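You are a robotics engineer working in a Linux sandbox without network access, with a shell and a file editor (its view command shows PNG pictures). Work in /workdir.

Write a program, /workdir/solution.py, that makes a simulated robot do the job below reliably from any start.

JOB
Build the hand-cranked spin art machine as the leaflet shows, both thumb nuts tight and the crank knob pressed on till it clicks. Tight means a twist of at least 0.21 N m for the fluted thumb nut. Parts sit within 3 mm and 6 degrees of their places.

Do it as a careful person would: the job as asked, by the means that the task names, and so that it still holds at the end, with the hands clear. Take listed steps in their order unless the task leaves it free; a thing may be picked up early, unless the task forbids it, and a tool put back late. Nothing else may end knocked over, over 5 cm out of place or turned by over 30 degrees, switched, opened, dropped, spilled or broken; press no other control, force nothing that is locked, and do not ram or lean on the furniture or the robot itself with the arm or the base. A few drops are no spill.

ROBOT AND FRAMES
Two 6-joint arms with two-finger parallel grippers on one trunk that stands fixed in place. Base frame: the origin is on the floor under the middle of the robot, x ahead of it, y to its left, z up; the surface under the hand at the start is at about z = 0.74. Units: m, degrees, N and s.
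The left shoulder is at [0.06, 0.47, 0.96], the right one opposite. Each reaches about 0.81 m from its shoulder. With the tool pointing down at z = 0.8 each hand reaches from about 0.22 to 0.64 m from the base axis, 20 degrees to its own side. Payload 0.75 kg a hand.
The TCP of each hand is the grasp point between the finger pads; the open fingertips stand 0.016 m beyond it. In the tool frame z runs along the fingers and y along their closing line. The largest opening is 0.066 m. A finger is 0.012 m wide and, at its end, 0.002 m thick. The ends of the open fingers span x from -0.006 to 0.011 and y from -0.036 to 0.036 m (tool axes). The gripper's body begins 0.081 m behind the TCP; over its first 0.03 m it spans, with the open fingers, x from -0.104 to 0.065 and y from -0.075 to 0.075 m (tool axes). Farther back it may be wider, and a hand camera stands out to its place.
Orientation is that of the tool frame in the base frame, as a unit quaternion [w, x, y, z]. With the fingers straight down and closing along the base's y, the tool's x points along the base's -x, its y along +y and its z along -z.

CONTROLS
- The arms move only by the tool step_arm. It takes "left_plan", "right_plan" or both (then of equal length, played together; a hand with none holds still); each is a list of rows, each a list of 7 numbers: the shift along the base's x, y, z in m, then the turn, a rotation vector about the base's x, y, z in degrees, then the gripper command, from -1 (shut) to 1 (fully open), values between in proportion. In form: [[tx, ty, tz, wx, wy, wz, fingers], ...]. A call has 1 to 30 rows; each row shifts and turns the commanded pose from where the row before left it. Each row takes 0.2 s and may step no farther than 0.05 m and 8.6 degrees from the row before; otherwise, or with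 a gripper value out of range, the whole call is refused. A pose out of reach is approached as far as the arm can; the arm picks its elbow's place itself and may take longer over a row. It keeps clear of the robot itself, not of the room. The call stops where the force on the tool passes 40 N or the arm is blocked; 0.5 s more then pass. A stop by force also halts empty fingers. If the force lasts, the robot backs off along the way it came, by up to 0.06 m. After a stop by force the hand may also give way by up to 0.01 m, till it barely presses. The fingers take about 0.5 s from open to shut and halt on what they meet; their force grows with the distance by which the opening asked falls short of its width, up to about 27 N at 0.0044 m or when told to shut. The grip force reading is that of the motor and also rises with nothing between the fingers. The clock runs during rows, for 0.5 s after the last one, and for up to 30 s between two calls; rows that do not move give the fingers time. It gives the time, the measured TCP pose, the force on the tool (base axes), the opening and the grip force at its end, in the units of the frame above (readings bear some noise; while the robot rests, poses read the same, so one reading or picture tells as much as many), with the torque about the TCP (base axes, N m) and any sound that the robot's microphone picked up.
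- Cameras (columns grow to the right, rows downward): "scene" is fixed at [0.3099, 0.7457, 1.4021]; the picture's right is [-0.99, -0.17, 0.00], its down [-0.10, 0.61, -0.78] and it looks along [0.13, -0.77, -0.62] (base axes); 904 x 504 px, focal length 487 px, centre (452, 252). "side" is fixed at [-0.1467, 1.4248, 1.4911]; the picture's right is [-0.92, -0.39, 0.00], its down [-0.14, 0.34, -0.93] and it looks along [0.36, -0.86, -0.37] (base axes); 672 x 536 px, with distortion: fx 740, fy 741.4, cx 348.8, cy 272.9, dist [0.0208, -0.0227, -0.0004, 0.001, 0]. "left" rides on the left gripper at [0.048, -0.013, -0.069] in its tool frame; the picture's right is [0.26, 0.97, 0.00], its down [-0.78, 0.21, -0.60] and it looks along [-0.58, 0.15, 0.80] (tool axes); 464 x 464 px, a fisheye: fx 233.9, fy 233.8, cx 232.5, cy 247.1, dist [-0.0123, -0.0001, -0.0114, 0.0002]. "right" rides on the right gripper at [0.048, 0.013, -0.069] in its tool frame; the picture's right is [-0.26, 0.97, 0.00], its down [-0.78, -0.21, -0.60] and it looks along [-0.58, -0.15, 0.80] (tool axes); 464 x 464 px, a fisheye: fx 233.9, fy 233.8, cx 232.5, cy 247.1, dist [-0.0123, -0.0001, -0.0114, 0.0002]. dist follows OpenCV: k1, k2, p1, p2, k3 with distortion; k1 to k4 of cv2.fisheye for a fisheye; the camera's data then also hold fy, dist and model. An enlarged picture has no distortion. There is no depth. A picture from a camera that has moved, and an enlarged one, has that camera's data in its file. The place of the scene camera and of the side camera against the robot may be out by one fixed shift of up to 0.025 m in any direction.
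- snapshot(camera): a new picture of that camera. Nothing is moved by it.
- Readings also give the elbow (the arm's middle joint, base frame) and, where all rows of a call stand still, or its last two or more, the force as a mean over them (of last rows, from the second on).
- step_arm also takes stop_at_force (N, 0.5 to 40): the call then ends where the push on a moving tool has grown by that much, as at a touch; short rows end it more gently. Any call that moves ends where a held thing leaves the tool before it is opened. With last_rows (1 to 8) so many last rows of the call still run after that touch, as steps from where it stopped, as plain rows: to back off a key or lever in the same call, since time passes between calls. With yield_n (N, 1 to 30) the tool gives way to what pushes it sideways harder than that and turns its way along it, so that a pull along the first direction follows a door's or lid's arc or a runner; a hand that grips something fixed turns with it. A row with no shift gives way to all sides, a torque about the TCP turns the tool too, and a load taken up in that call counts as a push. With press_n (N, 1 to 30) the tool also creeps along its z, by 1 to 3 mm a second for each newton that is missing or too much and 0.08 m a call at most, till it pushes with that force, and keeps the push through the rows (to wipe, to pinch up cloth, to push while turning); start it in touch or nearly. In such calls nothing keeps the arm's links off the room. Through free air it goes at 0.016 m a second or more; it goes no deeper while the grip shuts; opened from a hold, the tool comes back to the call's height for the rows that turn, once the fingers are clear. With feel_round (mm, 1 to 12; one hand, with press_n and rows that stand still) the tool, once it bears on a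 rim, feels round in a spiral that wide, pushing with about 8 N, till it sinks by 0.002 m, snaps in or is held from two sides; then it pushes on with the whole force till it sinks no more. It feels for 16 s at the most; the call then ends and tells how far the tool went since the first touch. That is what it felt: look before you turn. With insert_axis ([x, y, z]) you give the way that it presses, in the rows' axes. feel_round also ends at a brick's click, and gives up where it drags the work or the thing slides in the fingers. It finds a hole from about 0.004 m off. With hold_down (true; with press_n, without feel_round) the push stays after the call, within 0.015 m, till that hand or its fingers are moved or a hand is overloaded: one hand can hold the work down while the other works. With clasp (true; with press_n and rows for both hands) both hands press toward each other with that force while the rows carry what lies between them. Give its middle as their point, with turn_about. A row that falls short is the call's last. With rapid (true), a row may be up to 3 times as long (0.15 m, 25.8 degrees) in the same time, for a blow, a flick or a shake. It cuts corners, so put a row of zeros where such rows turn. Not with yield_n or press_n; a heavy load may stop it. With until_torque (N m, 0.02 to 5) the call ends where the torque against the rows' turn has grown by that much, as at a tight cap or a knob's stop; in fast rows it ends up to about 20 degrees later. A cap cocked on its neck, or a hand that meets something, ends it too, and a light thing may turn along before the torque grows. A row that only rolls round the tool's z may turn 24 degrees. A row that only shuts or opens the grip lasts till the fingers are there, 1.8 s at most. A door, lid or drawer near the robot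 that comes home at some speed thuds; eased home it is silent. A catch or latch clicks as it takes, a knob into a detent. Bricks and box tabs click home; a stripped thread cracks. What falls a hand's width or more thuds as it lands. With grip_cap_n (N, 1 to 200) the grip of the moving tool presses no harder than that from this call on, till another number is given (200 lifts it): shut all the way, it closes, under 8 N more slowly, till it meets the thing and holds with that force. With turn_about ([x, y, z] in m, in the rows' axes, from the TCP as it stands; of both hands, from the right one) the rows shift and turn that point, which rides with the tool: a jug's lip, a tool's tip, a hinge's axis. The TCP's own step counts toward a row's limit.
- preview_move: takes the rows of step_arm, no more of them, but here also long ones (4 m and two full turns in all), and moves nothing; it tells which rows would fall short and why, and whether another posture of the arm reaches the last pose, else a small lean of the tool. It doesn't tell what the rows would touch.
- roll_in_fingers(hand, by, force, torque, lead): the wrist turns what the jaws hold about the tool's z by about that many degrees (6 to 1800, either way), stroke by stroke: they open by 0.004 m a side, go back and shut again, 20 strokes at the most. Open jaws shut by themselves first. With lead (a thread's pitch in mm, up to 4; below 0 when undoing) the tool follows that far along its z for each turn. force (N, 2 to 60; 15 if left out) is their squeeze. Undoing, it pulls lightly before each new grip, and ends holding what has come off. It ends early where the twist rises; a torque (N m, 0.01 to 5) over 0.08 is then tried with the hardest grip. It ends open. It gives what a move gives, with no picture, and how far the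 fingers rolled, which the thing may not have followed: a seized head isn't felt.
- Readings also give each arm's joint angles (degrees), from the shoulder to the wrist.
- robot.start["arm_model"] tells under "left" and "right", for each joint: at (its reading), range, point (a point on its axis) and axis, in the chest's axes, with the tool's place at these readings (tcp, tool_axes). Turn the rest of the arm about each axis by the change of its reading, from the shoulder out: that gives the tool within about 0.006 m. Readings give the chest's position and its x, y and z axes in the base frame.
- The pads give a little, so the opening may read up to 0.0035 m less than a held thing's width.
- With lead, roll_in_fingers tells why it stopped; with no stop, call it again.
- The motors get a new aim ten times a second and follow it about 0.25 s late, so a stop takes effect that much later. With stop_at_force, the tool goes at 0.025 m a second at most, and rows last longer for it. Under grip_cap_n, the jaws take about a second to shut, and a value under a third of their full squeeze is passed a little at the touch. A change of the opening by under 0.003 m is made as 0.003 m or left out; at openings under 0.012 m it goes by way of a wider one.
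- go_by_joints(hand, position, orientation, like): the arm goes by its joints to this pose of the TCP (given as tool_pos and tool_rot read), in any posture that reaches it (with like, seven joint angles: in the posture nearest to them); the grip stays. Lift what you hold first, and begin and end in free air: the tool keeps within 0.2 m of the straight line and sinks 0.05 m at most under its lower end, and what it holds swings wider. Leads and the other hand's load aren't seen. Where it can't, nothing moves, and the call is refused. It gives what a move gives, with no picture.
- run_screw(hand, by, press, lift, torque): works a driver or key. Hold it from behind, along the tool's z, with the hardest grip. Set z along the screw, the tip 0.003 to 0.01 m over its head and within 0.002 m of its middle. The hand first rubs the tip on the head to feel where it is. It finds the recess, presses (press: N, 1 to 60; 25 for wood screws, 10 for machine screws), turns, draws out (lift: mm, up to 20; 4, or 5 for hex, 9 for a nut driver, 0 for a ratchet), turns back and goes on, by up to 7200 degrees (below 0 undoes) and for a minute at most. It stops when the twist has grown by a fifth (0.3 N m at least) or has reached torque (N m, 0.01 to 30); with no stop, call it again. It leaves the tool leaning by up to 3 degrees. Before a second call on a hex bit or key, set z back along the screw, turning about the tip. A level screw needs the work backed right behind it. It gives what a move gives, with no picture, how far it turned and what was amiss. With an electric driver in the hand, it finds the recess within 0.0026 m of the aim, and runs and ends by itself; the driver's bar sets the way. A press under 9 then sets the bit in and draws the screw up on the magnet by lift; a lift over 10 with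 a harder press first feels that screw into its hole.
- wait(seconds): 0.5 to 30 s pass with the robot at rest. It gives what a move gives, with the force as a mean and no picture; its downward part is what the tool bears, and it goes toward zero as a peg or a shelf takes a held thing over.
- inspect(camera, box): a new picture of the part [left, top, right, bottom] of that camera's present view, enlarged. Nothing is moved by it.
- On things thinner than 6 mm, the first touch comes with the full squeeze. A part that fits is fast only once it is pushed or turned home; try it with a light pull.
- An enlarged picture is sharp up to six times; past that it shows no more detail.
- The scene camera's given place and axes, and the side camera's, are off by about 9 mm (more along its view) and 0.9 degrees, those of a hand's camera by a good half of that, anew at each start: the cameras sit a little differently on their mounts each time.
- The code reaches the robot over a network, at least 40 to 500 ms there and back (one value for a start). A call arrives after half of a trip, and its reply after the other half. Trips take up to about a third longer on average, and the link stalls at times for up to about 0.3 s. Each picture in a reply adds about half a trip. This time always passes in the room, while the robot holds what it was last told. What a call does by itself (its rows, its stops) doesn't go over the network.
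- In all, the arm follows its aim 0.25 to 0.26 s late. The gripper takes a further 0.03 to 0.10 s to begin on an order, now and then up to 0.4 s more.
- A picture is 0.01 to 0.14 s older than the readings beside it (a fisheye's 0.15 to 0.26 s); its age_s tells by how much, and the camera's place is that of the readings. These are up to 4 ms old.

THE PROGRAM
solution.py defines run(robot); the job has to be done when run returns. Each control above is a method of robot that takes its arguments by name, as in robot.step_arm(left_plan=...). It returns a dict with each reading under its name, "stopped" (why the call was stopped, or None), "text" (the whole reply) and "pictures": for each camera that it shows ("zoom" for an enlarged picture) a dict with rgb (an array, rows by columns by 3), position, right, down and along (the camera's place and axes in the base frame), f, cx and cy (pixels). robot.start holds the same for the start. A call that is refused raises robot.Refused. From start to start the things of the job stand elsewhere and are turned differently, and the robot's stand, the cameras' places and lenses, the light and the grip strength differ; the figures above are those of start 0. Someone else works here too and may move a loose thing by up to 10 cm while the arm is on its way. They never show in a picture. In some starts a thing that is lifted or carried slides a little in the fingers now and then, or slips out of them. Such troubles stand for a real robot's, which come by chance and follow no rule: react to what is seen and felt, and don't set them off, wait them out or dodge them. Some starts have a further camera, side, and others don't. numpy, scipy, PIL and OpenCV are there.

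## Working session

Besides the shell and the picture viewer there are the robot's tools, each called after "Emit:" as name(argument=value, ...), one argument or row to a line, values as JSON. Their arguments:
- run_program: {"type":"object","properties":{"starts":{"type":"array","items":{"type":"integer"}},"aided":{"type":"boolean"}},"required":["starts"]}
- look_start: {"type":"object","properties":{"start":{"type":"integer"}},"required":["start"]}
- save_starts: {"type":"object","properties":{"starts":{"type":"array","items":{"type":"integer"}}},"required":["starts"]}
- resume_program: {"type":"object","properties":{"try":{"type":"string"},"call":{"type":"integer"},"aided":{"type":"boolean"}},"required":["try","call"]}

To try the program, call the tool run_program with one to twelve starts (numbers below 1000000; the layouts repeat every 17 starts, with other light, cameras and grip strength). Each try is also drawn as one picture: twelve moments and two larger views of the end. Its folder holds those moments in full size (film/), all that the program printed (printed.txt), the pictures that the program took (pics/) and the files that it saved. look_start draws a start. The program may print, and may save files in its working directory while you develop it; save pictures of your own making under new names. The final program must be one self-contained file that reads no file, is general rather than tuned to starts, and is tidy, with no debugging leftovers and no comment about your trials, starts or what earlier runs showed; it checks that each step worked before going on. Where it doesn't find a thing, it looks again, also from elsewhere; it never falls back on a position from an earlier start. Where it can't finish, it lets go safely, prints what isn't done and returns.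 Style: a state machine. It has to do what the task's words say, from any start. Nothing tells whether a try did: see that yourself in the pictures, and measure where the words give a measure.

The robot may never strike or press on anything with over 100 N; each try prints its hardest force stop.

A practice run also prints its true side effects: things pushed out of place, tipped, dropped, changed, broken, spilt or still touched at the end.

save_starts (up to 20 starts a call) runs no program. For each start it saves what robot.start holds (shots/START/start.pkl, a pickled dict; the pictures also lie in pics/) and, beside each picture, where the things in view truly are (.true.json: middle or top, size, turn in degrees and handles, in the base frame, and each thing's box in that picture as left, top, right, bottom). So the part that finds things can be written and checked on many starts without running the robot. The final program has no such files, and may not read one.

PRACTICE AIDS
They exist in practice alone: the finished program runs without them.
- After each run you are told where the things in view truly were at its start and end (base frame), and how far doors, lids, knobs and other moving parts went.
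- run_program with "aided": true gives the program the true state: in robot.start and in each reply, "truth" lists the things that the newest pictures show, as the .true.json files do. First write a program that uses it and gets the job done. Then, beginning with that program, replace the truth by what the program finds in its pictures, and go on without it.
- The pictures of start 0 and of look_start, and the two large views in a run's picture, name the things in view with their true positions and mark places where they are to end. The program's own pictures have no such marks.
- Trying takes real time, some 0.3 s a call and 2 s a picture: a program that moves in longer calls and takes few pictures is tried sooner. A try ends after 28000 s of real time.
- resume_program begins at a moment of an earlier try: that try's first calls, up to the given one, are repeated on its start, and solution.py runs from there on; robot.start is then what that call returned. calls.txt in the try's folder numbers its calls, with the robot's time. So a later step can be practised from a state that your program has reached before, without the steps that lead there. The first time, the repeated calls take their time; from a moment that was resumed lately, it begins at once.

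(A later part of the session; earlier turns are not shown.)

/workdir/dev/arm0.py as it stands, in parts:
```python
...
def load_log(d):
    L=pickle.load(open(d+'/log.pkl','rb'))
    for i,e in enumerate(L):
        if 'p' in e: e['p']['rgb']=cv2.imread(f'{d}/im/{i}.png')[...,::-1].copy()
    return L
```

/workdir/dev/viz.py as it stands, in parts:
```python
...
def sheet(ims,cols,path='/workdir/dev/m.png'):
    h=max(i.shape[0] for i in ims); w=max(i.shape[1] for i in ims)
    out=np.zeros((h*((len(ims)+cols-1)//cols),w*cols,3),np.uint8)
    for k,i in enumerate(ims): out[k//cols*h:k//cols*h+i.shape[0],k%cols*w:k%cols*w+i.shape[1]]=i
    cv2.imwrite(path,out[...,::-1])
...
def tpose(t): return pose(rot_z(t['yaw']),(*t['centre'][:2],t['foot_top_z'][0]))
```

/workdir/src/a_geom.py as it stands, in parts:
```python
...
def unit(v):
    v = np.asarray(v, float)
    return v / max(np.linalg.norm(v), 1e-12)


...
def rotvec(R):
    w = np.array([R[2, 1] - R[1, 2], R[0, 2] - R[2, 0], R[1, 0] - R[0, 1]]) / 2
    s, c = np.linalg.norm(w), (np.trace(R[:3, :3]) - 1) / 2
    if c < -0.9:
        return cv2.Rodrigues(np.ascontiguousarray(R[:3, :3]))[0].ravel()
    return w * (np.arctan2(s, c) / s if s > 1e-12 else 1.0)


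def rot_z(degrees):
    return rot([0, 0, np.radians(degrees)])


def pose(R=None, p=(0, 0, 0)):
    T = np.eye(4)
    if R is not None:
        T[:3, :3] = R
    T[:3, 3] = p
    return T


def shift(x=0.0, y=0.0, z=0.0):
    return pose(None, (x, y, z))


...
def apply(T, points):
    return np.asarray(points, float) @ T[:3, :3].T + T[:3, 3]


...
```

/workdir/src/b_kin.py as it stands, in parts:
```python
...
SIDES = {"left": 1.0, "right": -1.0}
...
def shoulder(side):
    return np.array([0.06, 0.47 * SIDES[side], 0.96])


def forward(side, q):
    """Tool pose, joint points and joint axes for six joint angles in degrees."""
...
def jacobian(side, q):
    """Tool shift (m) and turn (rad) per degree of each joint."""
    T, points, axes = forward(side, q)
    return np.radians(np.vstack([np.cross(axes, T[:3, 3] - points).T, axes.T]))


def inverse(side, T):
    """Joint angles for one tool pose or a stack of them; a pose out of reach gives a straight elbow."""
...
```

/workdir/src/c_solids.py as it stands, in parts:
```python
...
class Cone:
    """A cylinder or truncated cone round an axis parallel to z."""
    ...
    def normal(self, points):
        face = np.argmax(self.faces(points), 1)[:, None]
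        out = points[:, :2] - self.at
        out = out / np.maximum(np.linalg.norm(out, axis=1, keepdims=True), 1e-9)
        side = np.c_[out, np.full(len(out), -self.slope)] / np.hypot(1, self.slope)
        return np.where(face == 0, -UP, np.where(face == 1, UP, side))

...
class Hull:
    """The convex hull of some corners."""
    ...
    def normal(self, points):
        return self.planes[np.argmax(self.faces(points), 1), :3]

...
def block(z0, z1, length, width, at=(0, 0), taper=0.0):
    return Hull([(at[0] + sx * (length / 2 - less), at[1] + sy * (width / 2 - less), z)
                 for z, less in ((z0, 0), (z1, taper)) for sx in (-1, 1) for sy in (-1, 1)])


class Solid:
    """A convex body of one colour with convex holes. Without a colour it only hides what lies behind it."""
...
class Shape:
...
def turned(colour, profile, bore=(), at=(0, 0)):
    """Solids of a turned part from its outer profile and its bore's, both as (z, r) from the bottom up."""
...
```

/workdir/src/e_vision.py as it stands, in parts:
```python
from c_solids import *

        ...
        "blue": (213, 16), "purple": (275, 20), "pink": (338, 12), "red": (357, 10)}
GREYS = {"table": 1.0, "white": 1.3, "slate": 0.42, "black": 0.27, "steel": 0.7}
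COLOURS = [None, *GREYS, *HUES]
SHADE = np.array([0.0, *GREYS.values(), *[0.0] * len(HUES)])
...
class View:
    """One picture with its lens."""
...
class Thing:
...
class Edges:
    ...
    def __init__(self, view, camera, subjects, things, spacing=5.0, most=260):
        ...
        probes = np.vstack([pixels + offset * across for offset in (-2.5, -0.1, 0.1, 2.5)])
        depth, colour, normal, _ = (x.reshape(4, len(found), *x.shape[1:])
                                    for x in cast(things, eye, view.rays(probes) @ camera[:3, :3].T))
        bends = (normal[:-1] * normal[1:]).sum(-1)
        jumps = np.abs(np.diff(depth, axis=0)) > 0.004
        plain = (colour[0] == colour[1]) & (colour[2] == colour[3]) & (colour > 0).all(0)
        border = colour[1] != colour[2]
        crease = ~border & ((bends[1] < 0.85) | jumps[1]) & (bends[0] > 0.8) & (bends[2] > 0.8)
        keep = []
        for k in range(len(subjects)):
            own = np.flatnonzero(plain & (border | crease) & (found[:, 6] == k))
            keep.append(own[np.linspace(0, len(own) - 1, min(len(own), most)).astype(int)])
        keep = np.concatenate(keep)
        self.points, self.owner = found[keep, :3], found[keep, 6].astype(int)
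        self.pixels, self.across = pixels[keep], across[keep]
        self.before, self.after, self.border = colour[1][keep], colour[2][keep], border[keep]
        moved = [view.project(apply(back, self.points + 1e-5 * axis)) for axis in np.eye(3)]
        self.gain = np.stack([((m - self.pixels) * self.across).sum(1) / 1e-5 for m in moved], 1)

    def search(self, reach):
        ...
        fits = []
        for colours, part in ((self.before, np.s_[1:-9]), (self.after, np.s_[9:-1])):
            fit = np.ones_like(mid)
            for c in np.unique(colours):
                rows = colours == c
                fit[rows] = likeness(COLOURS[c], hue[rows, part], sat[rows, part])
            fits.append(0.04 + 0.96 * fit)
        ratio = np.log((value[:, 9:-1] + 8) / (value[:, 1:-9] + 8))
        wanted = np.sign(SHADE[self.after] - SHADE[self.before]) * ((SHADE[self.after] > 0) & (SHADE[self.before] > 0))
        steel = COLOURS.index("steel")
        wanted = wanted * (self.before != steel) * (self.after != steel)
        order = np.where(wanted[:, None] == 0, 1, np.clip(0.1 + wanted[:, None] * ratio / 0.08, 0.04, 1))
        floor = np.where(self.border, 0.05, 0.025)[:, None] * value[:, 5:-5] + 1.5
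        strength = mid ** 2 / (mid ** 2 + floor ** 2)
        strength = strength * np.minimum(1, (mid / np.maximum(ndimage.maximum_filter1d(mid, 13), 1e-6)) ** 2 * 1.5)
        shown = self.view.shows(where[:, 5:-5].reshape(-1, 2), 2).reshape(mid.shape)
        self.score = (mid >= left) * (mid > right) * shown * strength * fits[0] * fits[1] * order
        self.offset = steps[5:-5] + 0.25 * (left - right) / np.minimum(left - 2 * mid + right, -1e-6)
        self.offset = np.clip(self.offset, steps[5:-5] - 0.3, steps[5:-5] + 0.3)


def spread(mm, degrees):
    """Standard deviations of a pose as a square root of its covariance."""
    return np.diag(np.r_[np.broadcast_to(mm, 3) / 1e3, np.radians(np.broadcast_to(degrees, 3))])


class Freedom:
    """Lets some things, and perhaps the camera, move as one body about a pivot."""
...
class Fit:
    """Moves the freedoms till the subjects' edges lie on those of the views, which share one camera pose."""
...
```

```bash
cd /workdir; cat dev/t9.out; cat > dev/t12.py <<'E'
from bundle import *
for st in (5,1):
    L=load_log(f'runs/009_start{st}')
    P=[e for e in L if e['kind']=='pic' and e['tag']=='settle']
    print(P[0]['keys'])
    for k in range(0,len(P),6):
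        ref=cv2.GaussianBlur(P[k+5]['p']['rgb'].mean(-1).astype(np.float32),(0,0),1)[90:260,100:360]
        out=[]
        for e in P[k:k+5]:
            a=cv2.GaussianBlur(e['p']['rgb'].mean(-1).astype(np.float32),(0,0),1)[90:260,100:360]
            M=np.eye(2,3,dtype=np.float32); cc,M=cv2.findTransformECC(ref,a,M,cv2.MOTION_TRANSLATION,(3,60,1e-5),None,1)
            out.append(f"t{(e['t'] or 0)-(P[k]['t'] or 0):.2f} px{np.linalg.norm(M[:,2]):.2f} mm{1000*np.linalg.norm(e['p']['position']-P[k+5]['p']['position']):.1f}")
        print(' | '.join(out))
E
python dev/t12.py
```

```text
128
w 5 support 0.853 60737 rms 1.525
w 3 support 0.817 61463 rms 0.929
w 2 support 0.781 60211 rms 0.648
w 2 support 0.781 60126 rms 0.631
w 1.5 support 0.745 60262 rms 0.507
w 1.2 support 0.711 60379 rms 0.43
canvas L=99.39, W=49.26, H=16.14
base W=143.34, H=16.29, hx=-158.29, hy=49.91, hr=20.47, hri=15.63, hh=30.54, s0=-158.20, s1=158.24, top=74.24, p0=-56.00, p1=12.15, p2=85.21, ph=49.47, hc=0.87, z0=3.34
crank root=51.89, T=8.10, w0=5.65, w1=1.13, hr=10.73, hz=30.65?, sr=7.78, sz=41.24?, a=11.14, c=1.65
bush R=9.85, r=3.40, c=0.46, ci=1.00
pillar R=8.93, r=4.29, c=0.47, ci=1.03
cradle L=109.50, W=57.09, z0=13.16, z1=17.02, tx=3.48, ty=2.33, g=36.62, hr=16.91?
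knob r0=10.73, r1=10.71, z1=18.04?, R=12.34, z2=26.63?, r3=11.95, z3=31.20, r4=6.70, H=35.31
spindle root=14.43, tip=20.10, z0=8.89, z1=17.13, w0=4.75?, w1=1.51, fr=12.76, hr=10.96, hz=30.41, sr=7.92, sz=57.05?, a=11.84, c=1.95
bowl R=81.65, r=78.18, F=6.77, sr=18.24, si=14.60, sh=11.47, c=1.01
arm R=13.77, H=13.33, a=11.67, w=17.48, T=9.53, px=38.20, pr=3.91, ph=27.49
bridge L=353.21, W=41.79, T=5.48, s0=-158.13?, s1=157.68?, hr=4.82, bx=-55.68, cx=84.66, cr=8.81, br=11.57, c=2.69
teal R=14.68, z1=55.88, z2=63.81, r2=9.22, cr=9.38, z3=73.93, n0=4.06, n1=2.54
nut R=15.47, d=1.74, z0=5.89, H=19.69, cr=8.76, ir=6.01, r=3.90, c=1.73, w=4.62
double root=46.97, z0=8.74, z1=16.99, w0=5.38, w1=1.16, hr=10.85, r=3.06
ring R=86.63, z1=12.52, Rt=82.71, r=67.03, zi=8.42
208.12284684181213
['stopped', 'text', 'taken', 'truth', 'pictures']
t0.00 px3.48 mm0.2 | t0.00 px0.23 mm0.0 | t0.00 px0.12 mm0.0 | t0.00 px0.05 mm0.0 | t0.00 px0.01 mm0.0
t0.00 px1.24 mm0.2 | t0.00 px0.16 mm0.1 | t0.00 px0.09 mm0.1 | t0.00 px0.04 mm0.1 | t0.00 px0.01 mm0.1
t0.00 px1.26 mm0.6 | t0.00 px0.59 mm0.0 | t0.00 px0.10 mm0.0 | t0.00 px0.02 mm0.0 | t0.00 px0.03 mm0.0
t0.00 px0.68 mm0.2 | t0.00 px0.12 mm0.1 | t0.00 px0.10 mm0.1 | t0.00 px0.07 mm0.1 | t0.00 px0.03 mm0.0
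t0.00 px0.22 mm0.1 | t0.00 px0.04 mm0.0 | t0.00 px0.01 mm0.0 | t0.00 px0.02 mm0.0 | t0.00 px0.01 mm0.0
t0.00 px0.40 mm0.8 | t0.00 px0.39 mm0.3 | t0.00 px0.08 mm0.1 | t0.00 px0.01 mm0.1 | t0.00 px0.01 mm0.0
['stopped', 'text', 'taken', 'truth', 'pictures']
t0.00 px0.96 mm0.3 | t0.00 px0.28 mm0.2 | t0.00 px0.20 mm0.2 | t0.00 px0.14 mm0.1 | t0.00 px0.06 mm0.0
t0.00 px0.34 mm0.2 | t0.00 px0.09 mm0.1 | t0.00 px0.05 mm0.1 | t0.00 px0.04 mm0.0 | t0.00 px0.01 mm0.0
t0.00 px0.09 mm0.2 | t0.00 px0.07 mm0.2 | t0.00 px0.06 mm0.2 | t0.00 px0.04 mm0.2 | t0.00 px0.03 mm0.2
t0.00 px0.78 mm0.5 | t0.00 px0.46 mm0.4 | t0.00 px0.40 mm0.3 | t0.00 px0.32 mm0.2 | t0.00 px0.05 mm0.1
t0.00 px0.89 mm0.8 | t0.00 px0.12 mm0.4 | t0.00 px0.04 mm0.3 | t0.00 px0.04 mm0.1 | t0.00 px0.02 mm0.0
t0.00 px0.18 mm0.3 | t0.00 px0.05 mm0.2 | t0.00 px0.03 mm0.1 | t0.00 px0.03 mm0.1 | t0.00 px0.01 mm0.1
```

```bash
cd /workdir; cat > src/d_parts.py <<'E'
from c_solids import *


# ---------------------------------------------------------------- the kit's parts and the hand (mm)

PLATE_TOP, PIN_TOP, STUD_TOP, HOLDER_TOP = 16, 50, 75, 30.3
SPINDLE_X, MIDDLE_X, CRANK_X, STUD_X, HOLDER_Y = -56, 12, 85, 158, 50
GEAR_FOOT, BRIDGE_FOOT, BRIDGE_TOP = 24, 57, 65
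CRANK_THROW = 38


def teeth(colour, count, z0, z1, root, tip):
    corners = [(r, side * width / 2, z) for r, width in ((root - 0.6, 5.4), (tip, 1.2)) for side in (-1, 1)
               for z in (z0 + 2, z1 - 2)] + [(r, 0, z) for r in (root - 0.6, tip) for z in (z0, z1)]
    return [Solid(colour, Hull(np.array(corners) @ rot_z(360 * k / count).T)) for k in range(count)]


def square_end(colour, z0, z1):
    return [Solid(colour, block(z0, z1 - 1.6, 11, 11)), Solid(colour, block(z1 - 1.6, z1, 11, 11, taper=1.6))]


def spacer(colour, radius, height, bore):
    return turned(colour, [(0, radius - 0.5), (0.5, radius), (height - 0.5, radius), (height, radius - 0.5)],
                  [(0, bore + 1), (1, bore), (height - 1, bore), (height, bore + 1)])


def base_solids():
    solids = [Solid("slate", block(3, PLATE_TOP - 0.7, 360, 143.6)),
              Solid("slate", block(PLATE_TOP - 0.7, PLATE_TOP, 360, 143.6, taper=0.7))]
    for colour, y in (("teal", HOLDER_Y), ("pink", -HOLDER_Y)):
        solids += turned(colour, [(PLATE_TOP, 20.5), (HOLDER_TOP - 0.9, 20.5), (HOLDER_TOP, 19.6)],
                         [(PLATE_TOP, 15.6), (HOLDER_TOP - 0.9, 15.6), (HOLDER_TOP, 16.5)], (-STUD_X, y))
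    for x in (-STUD_X, STUD_X):
        solids += turned("steel", [(PLATE_TOP, 4), (STUD_TOP - 1.5, 4), (STUD_TOP, 2.8)], at=(x, 0))
    for x in (SPINDLE_X, MIDDLE_X, CRANK_X):
        solids += turned("steel", [(PLATE_TOP, 3), (PIN_TOP - 1.3, 3), (PIN_TOP, 1.7)], at=(x, 0))
    return solids


def bridge_solids():
    holes = [Cone(0, 8, r, at=(x, 0)) for x, r in ((-STUD_X, 4.7), (STUD_X, 4.7), (SPINDLE_X, 8.7), (CRANK_X, 8.7))]
    boss = turned("white", [(8, 14), (18.5, 14), (20, 12.5)], [(8, 8.7), (20, 8.7)], (SPINDLE_X, 0))
    return [Solid("white", block(0, 8, 352.4, 45.2), *holes), *boss]


def nut_solids():
    lobe = [(x, side * y, z) for x, y, z in ((12, 5, 6), (12, 5, 19.8), (15.4, 1.8, 7.3), (15.4, 1.8, 18.5),
                                             (14.2, 1.8, 6), (14.2, 1.8, 19.8)) for side in (-1, 1)]
    return [Solid("black", Cone(0, 6, 8.9), Cone(0, 6, 4)), Solid("black", Cone(6, 19.8, 13.5), Cone(6, 19.8, 6)),
            Solid("brass", Cone(6, 19.8, 6), Cone(6, 19.8, 3.9)),
            *[Solid("black", Hull(np.array(lobe) @ rot_z(45 * k).T)) for k in range(8)]]


def bottle_solids(colour):
    return turned(colour, [(0, 14), (1, 14.9), (56, 14.9), (64, 9.2)]) + \
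        turned("white", [(64, 9.4), (74, 9.4), (74, 4), (88, 2.5)])


def cradle_solids():
    solids = [Solid("purple", Cone(0, 13, 17)), Solid("purple", block(13, 17, 109.8, 57.4))]
    for end in (-1, 1):
        solids.append(Solid("purple", block(17, 24, 3.6, 57.4, (end * 53.1, 0))))
        solids += [Solid("purple", block(17, 24, 33, 2.4, (end * 34.8, side * 27.5))) for side in (-1, 1)]
    return solids


def crank_arm_solids():
    return [Solid("orange", Cone(0, 13.6, 13.85), block(0, 13.6, 11.7, 11.7)),
            Solid("orange", block(0, 9.7, CRANK_THROW - 7, 17.6, (CRANK_THROW / 2 + 3.5, 0))),
            Solid("orange", Cone(0, 9.7, 8.8, at=(CRANK_THROW, 0))),
            *turned("steel", [(9.7, 3.95), (26.8, 3.95), (27.8, 3)], at=(CRANK_THROW, 0))]


def finger_solids(side):
    knuckle = [(12.65, 3.8, -20), (12.85, 17.75, -20), (-16.6, 3.35, -20), (-17, 14, -20)]
    tip = [(x, y, 16) for x in (5.7, -4.3) for y in (0, 1.65)]
    upper = [(17, 4, -38), (16.5, 24, -36), (-30, 6.5, -54), (-29, 26, -54), (-20, 6, -72), (-20, 26, -72),
             (15, 7, -72), (15, 26, -72)]
    bulge = [(x, y, z) for x, z, inner in ((15, -36, 4), (21, -39, 4.5), (24.5, -44, 5), (24.5, -52, 6), (17, -59, 7))
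             for y in (inner, 26)]
    mirror = np.array([1, side, 1])
    return [Solid("black", Hull((tip + knuckle) * mirror)), Solid(None, Hull((knuckle + upper) * mirror)),
            Solid(None, Hull(bulge * mirror))]


SHAPES = {name: Shape(solids) for name, solids in {
    "base": base_solids(),
    "bush": spacer("brass", 9.95, 8, 3.4),
    "pillar": spacer("steel", 9, 41, 4.35),
    "crank gear": turned("orange", [(0, 51.9), (8, 51.9), (8, 10.85), (30.8, 10.85), (30.8, 7.9), (41.5, 7.9)])
    + square_end("orange", 41.5, 54) + teeth("orange", 44, 0, 8, 51.9, 57.5),
    "double gear": turned("green", [(9, 46.95), (17, 46.95), (17, 10.9), (31, 10.9)], [(9, 3.2), (31, 3.2)])
    + [Solid(None, Cone(0, 9, 20))] + teeth("green", 40, 9, 17, 46.95, 52.5),
    "spindle gear": turned("yellow", [(0, 12.8), (9, 12.8), (9, 14.4), (17, 14.4), (17, 10.95), (30.7, 10.95),
                                      (30.7, 7.95), (57.3, 7.95)])
    + square_end("yellow", 57.3, 70) + teeth("yellow", 14, 9, 17, 14.4, 20.1),
    "bridge": bridge_solids(),
    "nut": nut_solids(),
    "teal bottle": bottle_solids("teal"),
    "pink bottle": bottle_solids("pink"),
    "bowl": turned("blue", [(0, 81.9), (51, 81.9), (52, 80.9)], [(0, 14.6), (6.5, 14.6), (6.5, 78.3), (52, 78.3)])
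    + turned("blue", [(6.5, 18.2), (11.7, 18.2)], [(6.5, 14.6), (11.7, 14.6)]),
    "cradle": cradle_solids(),
    "canvas": [Solid("white", block(0, 15.3, 99.7, 49.6)), Solid("white", block(15.3, 16, 99.7, 49.6, taper=0.7))],
    "ring": turned("red", [(0, 86.7), (12.5, 86.7), (16, 82.8)], [(0, 83), (8.4, 83), (8.4, 67), (16, 67)]),
    "crank arm": crank_arm_solids(),
    "knob": turned("black", [(0, 10.8), (18, 10.8), (26.6, 12.4), (31, 12), (35.4, 6.7)], [(0, 4), (18, 4)]),
}.items()}
FINGERS = {side: Shape(finger_solids(side)) for side in (-1, 1)}
PALM = Shape([Solid(None, block(-125, -70, 50, 150, (-5, 0)))])
E
python - <<'E'
s=open('/workdir/src/e_vision.py').read()
s=s.replace("from c_solids import *","from d_parts import *")
s=s.replace("""        keep = []
        for k in range(len(subjects)):
            own = np.flatnonzero(plain & (border | crease) & (found[:, 6] == k))""","""        shade = SHADE[colour[1:3]] * (0.72 + 0.28 * normal[1:3, :, 2])
        contrast = np.log((shade[1] + 1e-3) / (shade[0] + 1e-3)) * (shade > 0).all(0)
        faint = border & (shade > 0).all(0) & (np.abs(contrast) < 0.14)
        keep = []
        for k in range(len(subjects)):
            own = np.flatnonzero(plain & (border | crease) & ~faint & (found[:, 6] == k))""")
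s=s.replace("""self.before, self.after, self.border = colour[1][keep], colour[2][keep], border[keep]
""","""self.before, self.after, self.border = colour[1][keep], colour[2][keep], border[keep]
        self.rises = np.sign(contrast[keep]) * self.border
""")
s=s.replace("""        wanted = np.sign(SHADE[self.after] - SHADE[self.before]) * ((SHADE[self.after] > 0) & (SHADE[self.before] > 0))
        steel = COLOURS.index("steel")
        wanted = wanted * (self.before != steel) * (self.after != steel)
        order = np.where(wanted[:, None] == 0, 1, np.clip(0.1 + wanted[:, None] * ratio / 0.08, 0.04, 1))
""","""        order = np.where(self.rises[:, None] == 0, 1, np.clip(0.1 + self.rises[:, None] * ratio / 0.08, 0.04, 1))
""")
s=s.replace('"steel": 0.7}','"steel": 0.0}')
open('/workdir/src/e_vision.py','w').write(s)
E
cat > dev/w.py <<'E'
from viz import *
NAME=dict(crank='crank gear',double='double gear',spindle='spindle gear',teal='teal bottle',pink='pink bottle',arm='crank arm')
W=pickle.load(open('/workdir/dev/W.pkl','rb'))
def world(st): return [Thing(NAME.get(n,n),SHAPES[NAME.get(n,n)],P.copy()) for n,P in W[st]['things']]
def hand(H,o=.066): return [Thing('-',FINGERS[-1],H@shift(y=-o/2)),Thing('-',FINGERS[1],H@shift(y=o/2)),Thing('-',PALM,H)]
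def mount(E,side):
    V=[View(e['p']) for e in E[:2]]; H=pose(rot([np.pi,0,0]),(0,0,0.9)); C=inv(forward(side,E[0]['q'])[0])@V[0].given
    fr=Freedom(spread(6,.5),(H@C)[:3,3],camera=True); f=hand(H,.066)
    cam=Fit(V[:1],H@C,f[:2],f,[fr],rounds=5).camera; cam=Fit(V,cam,f[:2],f,[fr],coarse=False).camera
    return inv(H)@cam, C
E
cat > dev/t13.py <<'E'
from w import *
import time
st=int(sys.argv[1]); L=load_log(f'runs/009_start{st}'); T=world(st); OUT=[]
for side in SIDES:
    C,C0=mount([e for e in L if e['kind']=='pic' and e['side']==side and e['tag'][0]=='fingers'],side); D=np.eye(4); t0=time.time(); sups=[]
    print(side,(C-C0)[:3,3]*1000,np.degrees(rotvec(C@inv(C0))))
    for i,e in enumerate(L):
        if e['kind']!='pic' or e['side']!=side or e['tag'] not in('rand','tri'): continue
        v=View(e['p']); H=forward(side,e['q'])[0]; cam=H@D@C
        for sp in ((8,2.5),(6,1.5),(2,.5)) if e['tag']=='rand' else ((2,.7),):
            sub=[t for t in T if t.name in('base','bowl','ring','bridge','cradle','crank gear','canvas') or sp[0]<3 and np.linalg.norm(t.pose[:3,3]-cam[:3,3])<.3]
            fr=Freedom(spread(*sp),(cam@inv(C)@shift(z=-.15))[:3,3],camera=True)
            f=Fit([v],cam,sub,T+hand(cam@inv(C)),[fr],rounds=4); cam=f.camera
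        sup=sum(a*b for a,b in f.support.values())/max(1,sum(b for a,b in f.support.values())); sups.append(sup)
        if sup>.6: D=inv(H)@cam@inv(C)
        OUT.append(dict(i=i,side=side,tag=e['tag'],q=e['q'],cmd=inverse(side,e['cmd']),H=cam@inv(C),sup=sup))
    print(time.time()-t0,np.array(sups))
pickle.dump(OUT,open(f'dev/H{st}.pkl','wb'))
E
export OMP_NUM_THREADS=1 OPENBLAS_NUM_THREADS=1; (python dev/t13.py 5 > dev/o5 2>&1 & python dev/t13.py 1 > dev/o1 2>&1; wait; python dev/t13.py 11 > dev/o11 2>&1); cat dev/o5 dev/o1 dev/o11
```

```text
left [  4.57  -2.24 -10.57] [ 0.38 -0.14  0.19]
19.79359245300293 [0.91 0.94 0.9  0.9  0.95 0.93 0.9  0.91 0.93 0.89 0.91 0.91 0.94 0.93 0.93 0.93 0.92 0.92 0.93 0.94 0.95 0.93 0.94 0.94 0.93 0.94 0.95 0.94 0.94 0.93 0.93 0.94 0.94 0.94 0.94 0.93 0.93 0.93 0.94
 0.94 0.94 0.93 0.93 0.94 0.93 0.89 0.93 0.9  0.9  0.92 0.91 0.89 0.91 0.93 0.94 0.9  0.95 0.94 0.95 0.93 0.93 0.93 0.94 0.96 0.93 0.93 0.96 0.94 0.94 0.93 0.93 0.93 0.92 0.92 0.94 0.94 0.91 0.93
 0.94 0.92 0.91 0.92 0.92 0.91 0.93 0.9  0.92 0.91 0.92 0.91]
right [-1.49 -0.67 -4.31] [0.03 0.29 0.02]
18.954344034194946 [0.89 0.92 0.91 0.87 0.91 0.89 0.9  0.88 0.91 0.85 0.91 0.92 0.83 0.84 0.84 0.84 0.85 0.85 0.84 0.85 0.85 0.85 0.84 0.85 0.85 0.85 0.84 0.84 0.85 0.85 0.85 0.85 0.84 0.86 0.84 0.83 0.85 0.83 0.83
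 0.84 0.85 0.83 0.83 0.85 0.84 0.87 0.86 0.92 0.88 0.92 0.84 0.94 0.85 0.91 0.89 0.89 0.92 0.95 0.94 0.94 0.94 0.94 0.95 0.95 0.94 0.92 0.94 0.94 0.93 0.93 0.93 0.93 0.94 0.94 0.94 0.93 0.94 0.96
 0.95 0.96 0.96 0.96 0.94 0.94 0.94 0.93 0.92 0.93 0.92 0.94]
left [ 7.49 -0.55 -8.66] [-0.16  0.43  0.76]
18.956597566604614 [0.94 0.91 0.9  0.92 0.87 0.9  0.95 0.89 0.91 0.9  0.87 0.89 0.89 0.92 0.9  0.89 0.91 0.91 0.9  0.91 0.9  0.9  0.9  0.87 0.9  0.89 0.9  0.9  0.89 0.89 0.9  0.89 0.89 0.9  0.89 0.89 0.89 0.88 0.88
 0.89 0.89 0.9  0.88 0.89 0.89 0.9  0.91 0.93 0.79 0.9  0.91 0.91 0.91 0.86 0.9  0.88 0.94 0.91 0.89 0.9  0.88 0.91 0.91 0.89 0.89 0.89 0.89 0.88 0.88 0.89 0.9  0.89 0.9  0.9  0.89 0.89 0.88 0.89
 0.9  0.88 0.89 0.9  0.89 0.87 0.88 0.88 0.88 0.85 0.89 0.88]
right [ 2.5  -0.09 -3.64] [0.1  0.01 0.17]
17.56320571899414 [0.95 0.94 0.88 0.88 0.94 0.86 0.91 0.91 0.89 0.69 0.86 0.86 0.89 0.89 0.89 0.89 0.88 0.88 0.89 0.88 0.89 0.88 0.88 0.88 0.9  0.89 0.89 0.86 0.9  0.88 0.88 0.87 0.88 0.89 0.88 0.89 0.9  0.89 0.89
 0.89 0.89 0.89 0.9  0.89 0.89 0.9  0.9  0.9  0.91 0.89 0.84 0.91 0.93 0.95 0.88 0.88 0.92 0.9  0.91 0.89 0.9  0.9  0.91 0.9  0.91 0.9  0.91 0.9  0.89 0.89 0.9  0.9  0.9  0.9  0.89 0.89 0.91 0.89
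 0.9  0.89 0.9  0.89 0.89 0.88 0.89 0.9  0.89 0.91 0.9  0.9 ]
left [-7.17  1.13  9.91] [-0.06  0.24  0.45]
17.2737033367157 [0.89 0.88 0.87 0.85 0.85 0.88 0.89 0.88 0.9  0.92 0.9  0.91 0.86 0.85 0.86 0.87 0.87 0.86 0.86 0.87 0.86 0.86 0.87 0.87 0.86 0.88 0.87 0.86 0.87 0.87 0.88 0.87 0.86 0.86 0.87 0.86 0.87 0.88 0.87
 0.86 0.89 0.87 0.88 0.87 0.87 0.92 0.9  0.87 0.86 0.88 0.87 0.89 0.87 0.9  0.89 0.91 0.89 0.89 0.89 0.89 0.88 0.88 0.89 0.88 0.89 0.89 0.88 0.88 0.9  0.9  0.89 0.88 0.9  0.9  0.9  0.89 0.88 0.87
 0.9  0.89 0.9  0.89 0.9  0.9  0.9  0.9  0.9  0.91 0.89 0.88]
right [ 6.3   1.76 -1.32] [ 0.27 -0.11  0.12]
16.66050887107849 [0.92 0.88 0.89 0.87 0.91 0.93 0.67 0.9  0.85 0.9  0.94 0.93 0.91 0.91 0.89 0.88 0.9  0.92 0.91 0.9  0.9  0.88 0.89 0.9  0.9  0.91 0.88 0.91 0.9  0.9  0.89 0.89 0.89 0.9  0.91 0.88 0.88 0.91 0.89
 0.89 0.89 0.87 0.88 0.9  0.9  0.91 0.89 0.92 0.91 0.92 0.91 0.85 0.93 0.85 0.89 0.85 0.88 0.89 0.89 0.9  0.91 0.9  0.91 0.9  0.9  0.91 0.91 0.9  0.91 0.9  0.9  0.91 0.91 0.9  0.91 0.91 0.9  0.9
 0.91 0.92 0.9  0.91 0.9  0.9  0.91 0.9  0.91 0.9  0.91 0.89]
```

```bash
cd /workdir; cat > dev/t14.py <<'E'
from w import *
def lever(side,q):
    T,P,A=forward(side,q)
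    # gravity torque per joint for point masses: upper arm, forearm, hand
    pts=[((P[1]+P[2])/2,1,2),((P[2]+P[4])/2,1,4),(P[4]+.07*T[:3,2],1,6)]
    return np.array([[A[j]@np.cross(p-P[j],-UP)*(j<n) for j in range(6)] for p,m,n in pts])
def twist(A,B): return np.r_[(A[:3,3]-B[:3,3])*1000,np.degrees(rotvec(A[:3,:3]@B[:3,:3].T))]
if __name__=='__main__':
  for st in (5,1,11):
    O=pickle.load(open(f'dev/H{st}.pkl','rb'))
    for side in SIDES:
        R=[o for o in O if o['side']==side and o['tag']=='rand' and o['sup']>.75]
        E=np.array([twist(o['H'],forward(side,o['q'])[0]) for o in R])
        D=np.array([inverse(side,o['H'])-o['q'] for o in R]); D=(D+180)%360-180
        Cm=np.array([o['q']-o['cmd'] for o in R])
        print(st,side,'twist mean',E.mean(0),'sd',E.std(0)); print('    dq mean',D.mean(0),'sd',D.std(0),' q-cmd mean',Cm.mean(0),'sd',Cm.std(0))
  O=pickle.load(open('dev/H5.pkl','rb')); R=[o for o in O if o['side']=='right' and o['tag']=='tri'][32:]
  q0=R[-1]['cmd']; print(q0)
  for o in R: print(o['cmd']-q0,o['q']-q0,inverse('right',o['H'])-o['q'])
E
python dev/t14.py
```

```text
5 left twist mean [-5.3  -6.22 -1.41  0.91 -3.92  0.9 ] sd [2.04 3.89 2.29 1.3  0.72 0.8 ]
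    dq mean [ 2.47 -0.59  1.53 -4.84 -2.48  5.18] sd [0.22 0.76 1.22 0.75 0.91 0.74]  q-cmd mean [-0.16  0.26  0.2   0.4   0.3  -0.43] sd [0.31 0.94 0.84 0.83 0.72 0.62]
5 right twist mean [-2.44 -3.48 -0.36 -0.6   1.07  0.62] sd [1.09 1.14 1.18 0.55 0.23 0.31]
    dq mean [-0.31  0.1  -0.09  0.47  1.37 -1.05] sd [0.23 0.6  1.07 0.22 0.59 0.32]  q-cmd mean [-0.3   0.49  0.15  0.62  0.71 -0.49] sd [0.31 0.87 0.98 0.67 1.01 0.55]
1 left twist mean [-6.47 -1.83  4.3  -3.61  2.3   4.76] sd [2.83 1.88 1.91 0.44 0.74 0.57]
    dq mean [-0.89 -1.74  2.01  4.33 -1.71  2.39] sd [0.42 0.51 1.1  0.24 0.81 0.61]  q-cmd mean [-0.06  0.01  0.56  0.33  0.23 -0.31] sd [0.3  0.74 0.85 0.72 0.97 0.54]
1 right twist mean [-7.38  9.3   0.1   1.15 -3.93 -1.98] sd [3.15 3.97 1.94 1.38 0.91 1.2 ]
    dq mean [ 2.54 -1.34  2.59 -3.73 -3.93  6.24] sd [0.38 1.   1.81 0.78 1.25 0.87]  q-cmd mean [-0.17 -0.27  0.63  0.59  0.34 -0.47] sd [0.37 0.78 0.96 0.8  0.95 0.64]
11 left twist mean [-1.34 -1.6  -2.16  0.56 -1.04  0.28] sd [2.2  2.2  1.26 0.29 0.24 0.2 ]
    dq mean [ 0.86  0.35 -0.06 -1.38 -0.3   1.74] sd [0.43 0.6  0.9  0.34 0.55 0.67]  q-cmd mean [-0.07  0.08  0.32  0.09  0.41 -0.19] sd [0.29 0.73 0.56 0.63 0.62 0.42]
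11 right twist mean [-3.66  4.   -2.52  1.28 -2.31 -0.78] sd [2.43 2.93 1.87 0.53 0.39 0.47]
    dq mean [ 1.17 -1.08  2.41 -1.47 -3.69  2.22] sd [0.34 0.61 1.08 0.31 0.8  0.63]  q-cmd mean [-0.28  0.24  0.14  0.65  0.57 -0.43] sd [0.32 0.94 1.04 0.64 1.11 0.62]
[59.47 28.87 82.81 -6.77 63.1  53.58]
[0.25 0.25 0.38 1.09 0.6  0.23] [ 0.03  0.77  1.08  0.97 -0.24 -0.14] [-0.08  0.31 -0.41  0.48  1.64 -0.64]
[0.5  0.5  0.75 1.64 1.2  0.69] [0.32 0.74 1.68 1.63 0.63 0.45] [-0.11  0.31 -0.4   0.51  1.57 -0.66]
[0.75 0.75 1.13 1.91 0.6  1.15] [ 0.53  0.67  2.19  1.88 -0.01  1.05] [-0.13  0.34 -0.42  0.52  1.61 -0.7 ]
[ 1.    1.    1.5   1.36 -0.    0.92] [ 0.77  0.71  2.18  1.64 -0.18  0.83] [-0.13  0.31 -0.38  0.54  1.6  -0.75]
[ 0.75  1.25  1.12  0.82 -0.6   0.46] [ 0.76  0.73  2.19  0.98 -0.68  0.6 ] [-0.11  0.31 -0.39  0.51  1.6  -0.72]
[ 0.5   1.5   0.75  0.27 -1.2   0.  ] [ 0.67  0.9   1.99  0.56 -1.51 -0.08] [-0.09  0.32 -0.4   0.47  1.65 -0.66]
[ 0.25  1.75  0.38 -0.27 -0.6  -0.46] [ 0.3   0.92  1.85 -0.03 -1.03 -0.68] [-0.13  0.34 -0.4   0.44  1.62 -0.67]
[ 0.    2.    0.   -0.82  0.   -0.92] [ 0.19  1.06  1.78 -0.64 -0.82 -0.67] [-0.13  0.33 -0.5   0.52  1.77 -0.72]
[-0.25  1.75 -0.37 -0.55  0.6  -1.38] [-0.16  1.1   1.27 -0.24 -0.27 -1.26] [-0.13  0.32 -0.44  0.54  1.69 -0.69]
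[-0.5   1.5  -0.75 -0.    1.2  -1.62] [-0.43  1.13  0.87  0.23  0.38 -1.88] [-0.09  0.26 -0.33  0.46  1.62 -0.59]
[-0.75  1.25 -1.13  0.55  0.6  -1.15] [-0.68  1.07  0.59  0.75  0.03 -1.56] [-0.13  0.3  -0.39  0.51  1.59 -0.6 ]
[-1.    1.   -1.5   1.09 -0.   -0.69] [-0.81  1.06  0.18  1.07 -0.41 -1.05] [-0.08  0.29 -0.34  0.45  1.55 -0.63]
[-0.75  0.75 -1.12  1.64 -0.6  -0.23] [-0.79  1.05  0.1   1.72 -0.88 -0.46] [-0.1   0.3  -0.39  0.47  1.6  -0.64]
[-0.5   0.5  -0.75  1.91 -1.2   0.23] [-0.69  1.02  0.06  1.95 -1.23  0.03] [-0.07  0.35 -0.37  0.42  1.6  -0.53]
[-0.25  0.25 -0.37  1.36 -0.6   0.69] [-0.58  0.96  0.56  1.74 -1.24  0.4 ] [-0.09  0.29 -0.31  0.47  1.55 -0.67]
[0.   0.   0.   0.82 0.   1.15] [-0.26  0.75  0.86  1.05 -0.73  0.94] [-0.11  0.28 -0.33  0.5   1.53 -0.69]
[ 0.25 -0.25  0.37  0.27  0.6   0.92] [-0.03  0.43  1.24  0.55 -0.01  0.82] [-0.1   0.3  -0.36  0.51  1.56 -0.68]
[ 0.5  -0.5   0.75 -0.27  1.2   0.46] [0.19 0.21 1.47 0.06 0.77 0.35] [-0.09  0.25 -0.31  0.5   1.55 -0.66]
[ 0.75 -0.75  1.12 -0.82  0.6   0.  ] [ 0.6   0.01  1.78 -0.63  0.29 -0.06] [-0.13  0.26 -0.34  0.49  1.6  -0.67]
[ 1.   -1.    1.5  -0.55  0.   -0.46] [ 0.75 -0.28  2.13 -0.33 -0.18 -0.67] [-0.1   0.3  -0.35  0.49  1.57 -0.6 ]
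[ 0.75 -1.25  1.13 -0.   -0.6  -0.92] [ 0.74 -0.5   2.16  0.07 -0.8  -1.18] [-0.04  0.32 -0.39  0.37  1.63 -0.5 ]
[ 0.5  -1.5   0.75  0.55 -1.2  -1.38] [ 0.56 -0.6   1.98  0.75 -1.1  -1.56] [-0.05  0.3  -0.34  0.4   1.54 -0.58]
[ 0.25 -1.75  0.38  1.09 -0.6  -1.62] [ 0.35 -1.03  1.88  1.18 -1.07 -1.75] [-0.04  0.29 -0.34  0.36  1.53 -0.55]
[ 0.   -2.    0.    1.64 -0.   -1.15] [ 0.04 -1.35  1.72  1.88 -0.86 -1.67] [ 0.02  0.32 -0.33  0.29  1.51 -0.51]
[-0.25 -1.75 -0.37  1.91  0.6  -0.69] [-0.14 -1.37  1.05  2.05 -0.03 -0.86] [-0.01  0.29 -0.33  0.37  1.57 -0.51]
[-0.5  -1.5  -0.75  1.36  1.2  -0.23] [-0.6  -1.4   0.85  1.88  0.31 -0.83] [ 0.03  0.31 -0.35  0.3   1.55 -0.49]
[-0.75 -1.25 -1.12  0.82  0.6   0.23] [-0.71 -1.45  0.32  1.33  0.31 -0.36] [ 0.04  0.36 -0.37  0.23  1.56 -0.42]
[-1.   -1.   -1.5   0.27  0.    0.69] [-0.96 -1.47  0.17  0.47 -0.73  0.51] [ 0.07  0.35 -0.3   0.21  1.52 -0.32]
[-0.75 -0.75 -1.13 -0.27 -0.6   1.15] [-0.97 -1.4   0.11  0.44 -0.98  0.56] [ 0.14  0.37 -0.35  0.12  1.53 -0.27]
[-0.5  -0.5  -0.75 -0.82 -1.2   0.92] [-0.78 -1.16  0.1  -0.61 -1.6   0.66] [ 0.12  0.33 -0.31  0.12  1.55 -0.25]
[-0.25 -0.25 -0.37 -0.55 -0.6   0.46] [-0.58 -1.13  0.56 -0.25 -1.41  0.42] [ 0.08  0.36 -0.31  0.15  1.58 -0.31]
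[0. 0. 0. 0. 0. 0.] [-0.32 -0.85  0.82  0.2  -0.49 -0.36] [ 0.02  0.33 -0.36  0.31  1.56 -0.44]
```

```bash
cd /workdir; cat > dev/t15.py <<'E'
from t14 import *
def feats(side,q,use):
    T,P,A=forward(side,q); J=jacobian(side,q); J=np.vstack([J[:3]*1000,np.degrees(J[3:])]); F=[];S=[]
    g=lever(side,q); tau=.6*g[0]+.6*g[1]+.9*g[2]; tau*=9.81
    def add(name,cols,s):
        if name in use:
            for c in cols: F.append(c); S.append(s)
    add('off',J.T,3)
    add('world',np.eye(6)[:3],5)
    add('wrot',[np.r_[np.cross(a,T[:3,3]-[.4,0,.74])*17.45,a] for a in np.eye(3)],.5)
    add('sag',(J*tau).T[1:5],.5)
    add('gain',(J*(q-[45,20,80,0,70,0])).T,.02)
    add('tool',[np.r_[T[:3,k],0,0,0] for k in range(3)],2); add('tool',[np.r_[0,0,0,T[:3,k]] for k in range(3)],.5)
    add('len',[np.r_[unit(P[2]-P[1]),0,0,0],np.r_[unit(P[4]-P[2]),0,0,0]],2)
    add('play',(J*np.tanh(tau/.1)).T[3:5],.5)
    add('sin',(J*np.sin(np.radians(q))).T,.7);add('sin',(J*np.cos(np.radians(q))).T,.7)
    return np.array(F).T,np.array(S)
for use in (['off'],['off','world'],['off','world','sag'],['off','world','sag','tool'],['off','world','sag','tool','wrot','len'],['off','world','sag','tool','gain'],['off','world','sag','tool','play'],['off','world','sag','tool','sin']):
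  print(use)
  for st in (5,1,11):
    O=pickle.load(open(f'dev/H{st}.pkl','rb'))
    for side in SIDES:
        R=[o for o in O if o['side']==side and o['tag']=='rand' and o['sup']>.8]
        E=np.array([twist(o['H'],forward(side,o['q'])[0]) for o in R]); wt=np.array([1,1,1,5,5,5.])*2
        X=[feats(side,o['q'],use) for o in R]; S=X[0][1]; X=np.array([x[0] for x in X])
        def solve(I):
            A=(X[I]*wt[:,None]).reshape(-1,len(S))*S; return S*np.linalg.solve(A.T@A+np.eye(len(S)),A.T@(E[I]*wt).ravel())
        res=np.array([E[k]-X[k]@solve(np.arange(len(R))!=k) for k in range(len(R))])
        print('  ',st,side,'loo',res.std(0), solve(np.arange(len(R))) if len(use)==4 else '')
E
python dev/t15.py
```

```text
['off']
   5 left loo [1.29 2.6  1.35 0.32 0.48 0.26] 
   5 right loo [1.3  1.5  0.89 0.17 0.2  0.09] 
   1 left loo [1.88 2.79 1.64 0.15 0.21 0.19] 
   1 right loo [1.38 3.62 1.3  0.34 0.35 0.26] 
   11 left loo [2.2  1.87 1.67 0.26 0.3  0.2 ] 
   11 right loo [1.65 2.66 1.84 0.34 0.31 0.16] 
['off', 'world']
   5 left loo [1.16 1.43 1.42 0.18 0.28 0.11] 
   5 right loo [1.1  1.58 0.95 0.17 0.2  0.08] 
   1 left loo [1.22 1.69 1.22 0.15 0.2  0.13] 
   1 right loo [1.14 1.32 1.1  0.14 0.24 0.09] 
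   11 left loo [2.12 1.89 1.83 0.2  0.3  0.22] 
   11 right loo [1.35 1.94 1.68 0.28 0.27 0.12] 
['off', 'world', 'sag']
   5 left loo [1.03 1.4  1.28 0.22 0.29 0.11] 
   5 right loo [1.06 1.58 0.93 0.2  0.2  0.08] 
   1 left loo [1.1  1.64 1.19 0.15 0.19 0.14] 
   1 right loo [1.06 1.29 1.01 0.16 0.22 0.08] 
   11 left loo [1.93 1.92 1.82 0.22 0.34 0.21] 
   11 right loo [1.38 1.95 1.67 0.29 0.28 0.13] 
['off', 'world', 'sag', 'tool']
   5 left loo [0.6  0.4  0.92 0.12 0.2  0.08] [ 1.22 -0.16 -0.64 -4.15 -1.66  3.39 -8.61 -2.97 -4.45  0.01  0.15 -0.02 -0.39  2.53 -0.27 -1.19 -0.38 -0.01 -0.09]
   5 right loo [0.59 0.47 0.64 0.14 0.18 0.07] [-0.19  0.14 -0.45  0.56  1.76 -0.88  1.36 -0.51 -1.7   0.02 -0.07 -0.16  0.02  2.71  0.53 -0.59  0.19 -0.01 -0.02]
   1 left loo [0.53 0.6  0.95 0.13 0.16 0.12] [-1.33  0.33 -0.98  4.35 -0.33  1.94 -6.8   4.61 -3.41 -0.05 -0.05 -0.44 -0.83  2.69 -0.31 -2.27 -0.04  0.1  -0.05]
   1 right loo [0.49 0.32 0.56 0.08 0.17 0.09] [  1.13   0.09  -0.14  -3.1   -3.12   4.29 -11.15   0.03  -1.41  -0.     0.01   0.13  -0.25   2.68   0.63  -1.13   0.27  -0.01   0.12]
   11 left loo [0.92 0.97 1.32 0.15 0.25 0.2 ] [ 0.25  0.54  0.06 -1.1  -0.64  0.96 -1.03 -2.58 -1.89 -0.03  0.03 -0.18 -0.72  3.2   0.17 -3.31 -0.27 -0.15 -0.03]
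   11 right loo [0.8  1.2  1.59 0.12 0.25 0.17] [ 0.41 -0.61  1.25 -1.18 -2.65  1.36 -5.7  -0.39 -4.92  0.06 -0.25 -0.57 -0.03  2.72  0.82 -2.91  0.33 -0.01  0.04]
['off', 'world', 'sag', 'tool', 'wrot', 'len']
   5 left loo [0.57 0.4  0.66 0.12 0.19 0.08] 
   5 right loo [0.55 0.49 0.44 0.14 0.18 0.07] 
   1 left loo [0.52 0.53 0.78 0.11 0.15 0.09] 
   1 right loo [0.47 0.36 0.58 0.09 0.16 0.09] 
   11 left loo [0.95 0.79 0.83 0.13 0.27 0.16] 
   11 right loo [0.69 1.25 1.51 0.14 0.24 0.17] 
['off', 'world', 'sag', 'tool', 'gain']
   5 left loo [0.57 0.36 0.89 0.12 0.21 0.09] 
   5 right loo [0.57 0.47 0.67 0.15 0.18 0.06] 
   1 left loo [0.5  0.7  0.97 0.14 0.15 0.11] 
   1 right loo [0.39 0.38 0.53 0.09 0.16 0.06] 
   11 left loo [0.94 0.96 1.29 0.14 0.26 0.21] 
   11 right loo [0.7  1.26 1.61 0.13 0.25 0.17] 
['off', 'world', 'sag', 'tool', 'play']
   5 left loo [0.59 0.42 0.91 0.12 0.21 0.08] 
   5 right loo [0.59 0.47 0.64 0.14 0.19 0.07] 
   1 left loo [0.54 0.6  0.96 0.13 0.16 0.12] 
   1 right loo [0.5  0.32 0.56 0.08 0.17 0.09] 
   11 left loo [0.93 0.98 1.33 0.15 0.25 0.2 ] 
   11 right loo [0.82 1.18 1.6  0.12 0.25 0.17] 
['off', 'world', 'sag', 'tool', 'sin']
   5 left loo [0.59 0.35 0.89 0.12 0.2  0.1 ] 
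   5 right loo [0.58 0.47 0.67 0.15 0.18 0.07] 
   1 left loo [0.54 0.62 1.   0.13 0.15 0.11] 
   1 right loo [0.4  0.4  0.5  0.09 0.17 0.07] 
   11 left loo [0.97 0.97 1.33 0.15 0.26 0.22] 
   11 right loo [0.73 1.22 1.63 0.12 0.24 0.18] 
```

```bash
cd /workdir
cat > dev/t16.py <<'E'
from w import *
import json,glob
for st in range(17):
    th={}
    for f in glob.glob(f'shots/{st}/pics/*.true.json'):
        for t in json.load(open(f))['things']: th[(t['name'],*t['centre'])]=t
    g=lambda n:[t for k,t in th.items() if k[0]==n]
    b=g('spin art base')[0]; B=tpose(b); d=lambda s,p:np.linalg.norm((p-shoulder(s))[:2])
    at=lambda x,y=0:apply(B,[x/1e3,y/1e3,0])
    br=g('bridge bar')[0]; boss=apply(tpose(br),[-.056,0,0])
    print(st,np.array(b['centre'][:2]),b['yaw'],'stud L%.3f R%.3f'%(d('left',at(-158)),d('right',at(158))),'spin L%.2f R%.2f'%(d('left',at(-56)),d('right',at(-56))),'crank L%.2f R%.2f'%(d('left',at(85)),d('right',at(85))),'bridge',(apply(inv(B),br['centre'])[:2]*1000).round(),br['yaw'],'boss L%.3f R%.3f'%(d('left',boss),d('right',boss)),'ext',np.array([[f(t['centre'][k]-b['centre'][k] for t in th.values()) for f in(min,max)] for k in(0,1)]).ravel())
E
python dev/t16.py
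cat > dev/t17.py <<'E'
from w import *
ims=[]
for st in (1,11,9):
    L=load_log(f'runs/008_start{st}')
    for e in L:
        if e['kind']=='scene' and e['tag']=='hand' and len(ims)<12:
            ims.append(cv2.resize((255*(e['p']['rgb']/255)**.5).astype(np.uint8),(640,376)))
sheet(ims,3)
E
python dev/t17.py
```

```text
0 [ 0.5 -0.1] -95.0 stud L0.609 R0.478 spin L0.68 R0.62 crank L0.78 R0.52 bridge [-23. 152.] -88.0 boss L0.773 R0.737 ext [-0.21  0.2  -0.49  0.42]
1 [0.42 0.03] -92.0 stud L0.461 R0.490 spin L0.53 R0.66 crank L0.64 R0.54 bridge [  9. 166.] -86.0 boss L0.657 R0.749 ext [-0.17  0.21 -0.49  0.39]
2 [ 0.38 -0.05] -90.0 stud L0.486 R0.417 spin L0.57 R0.58 crank L0.69 R0.47 bridge [-15. 158.] -91.0 boss L0.659 R0.689 ext [-0.18  0.19 -0.52  0.44]
3 [ 0.48 -0.02] -92.0 stud L0.539 R0.504 spin L0.61 R0.66 crank L0.71 R0.55 bridge [ 29. 129.] -92.0 boss L0.721 R0.723 ext [-0.17  0.21 -0.53  0.4 ]
4 [ 0.45 -0.06] -91.0 stud L0.542 R0.460 spin L0.62 R0.61 crank L0.73 R0.50 bridge [ -8. 123.] -89.0 boss L0.694 R0.694 ext [-0.18  0.22 -0.5   0.37]
5 [ 0.47 -0.01] -88.0 stud L0.521 R0.516 spin L0.59 R0.66 crank L0.70 R0.56 bridge [  3. 132.] -90.0 boss L0.691 R0.752 ext [-0.19  0.24 -0.49  0.4 ]
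6 [0.48 0.  ] -90.0 stud L0.526 R0.526 spin L0.59 R0.68 crank L0.70 R0.57 bridge [-33. 111.] -90.0 boss L0.657 R0.774 ext [-0.17  0.22 -0.51  0.39]
7 [0.36 0.09] -87.0 stud L0.371 R0.506 spin L0.44 R0.68 crank L0.56 R0.56 bridge [ -4. 153.] 94.0 boss L0.627 R0.689 ext [-0.15  0.26 -0.52  0.42]
8 [ 0.4  -0.11] -90.0 stud L0.536 R0.393 spin L0.62 R0.54 crank L0.74 R0.44 bridge [-20. 125.] -90.0 boss L0.679 R0.637 ext [-0.16  0.2  -0.46  0.43]
9 [ 0.39 -0.07] -89.0 stud L0.503 R0.413 spin L0.58 R0.56 crank L0.71 R0.46 bridge [-11. 151.] -84.0 boss L0.669 R0.670 ext [-0.19  0.29 -0.51  0.44]
10 [ 0.4  -0.05] -91.0 stud L0.498 R0.421 spin L0.58 R0.58 crank L0.69 R0.47 bridge [ -4. 129.] -88.0 boss L0.656 R0.662 ext [-0.19  0.29 -0.47  0.43]
11 [0.38 0.05] -90.0 stud L0.417 R0.486 spin L0.49 R0.66 crank L0.60 R0.54 bridge [ -1. 159.] -89.0 boss L0.603 R0.752 ext [-0.17  0.18 -0.56  0.38]
12 [0.38 0.  ] -90.0 stud L0.450 R0.450 spin L0.53 R0.62 crank L0.64 R0.50 bridge [ 26. 135.] -90.0 boss L0.636 R0.679 ext [-0.19  0.28 -0.52  0.36]
13 [0.43 0.  ] -90.0 stud L0.487 R0.487 spin L0.56 R0.65 crank L0.67 R0.54 bridge [ 14. 160.] -85.0 boss L0.681 R0.736 ext [-0.18  0.19 -0.49  0.42]
14 [ 0.43 -0.11] -92.0 stud L0.569 R0.419 spin L0.65 R0.56 crank L0.76 R0.46 bridge [ 18. 139.] -91.0 boss L0.751 R0.645 ext [-0.15  0.26 -0.54  0.41]
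15 [ 0.42 -0.01] -88.0 stud L0.481 R0.472 spin L0.56 R0.63 crank L0.67 R0.52 bridge [ -6. 154.] -87.0 boss L0.659 R0.732 ext [-0.18  0.21 -0.5   0.41]
16 [0.48 0.05] -90.0 stud L0.498 R0.558 spin L0.56 R0.72 crank L0.66 R0.61 bridge [  9. 120.] -87.0 boss L0.657 R0.784 ext [-0.18  0.18 -0.54  0.36]
```

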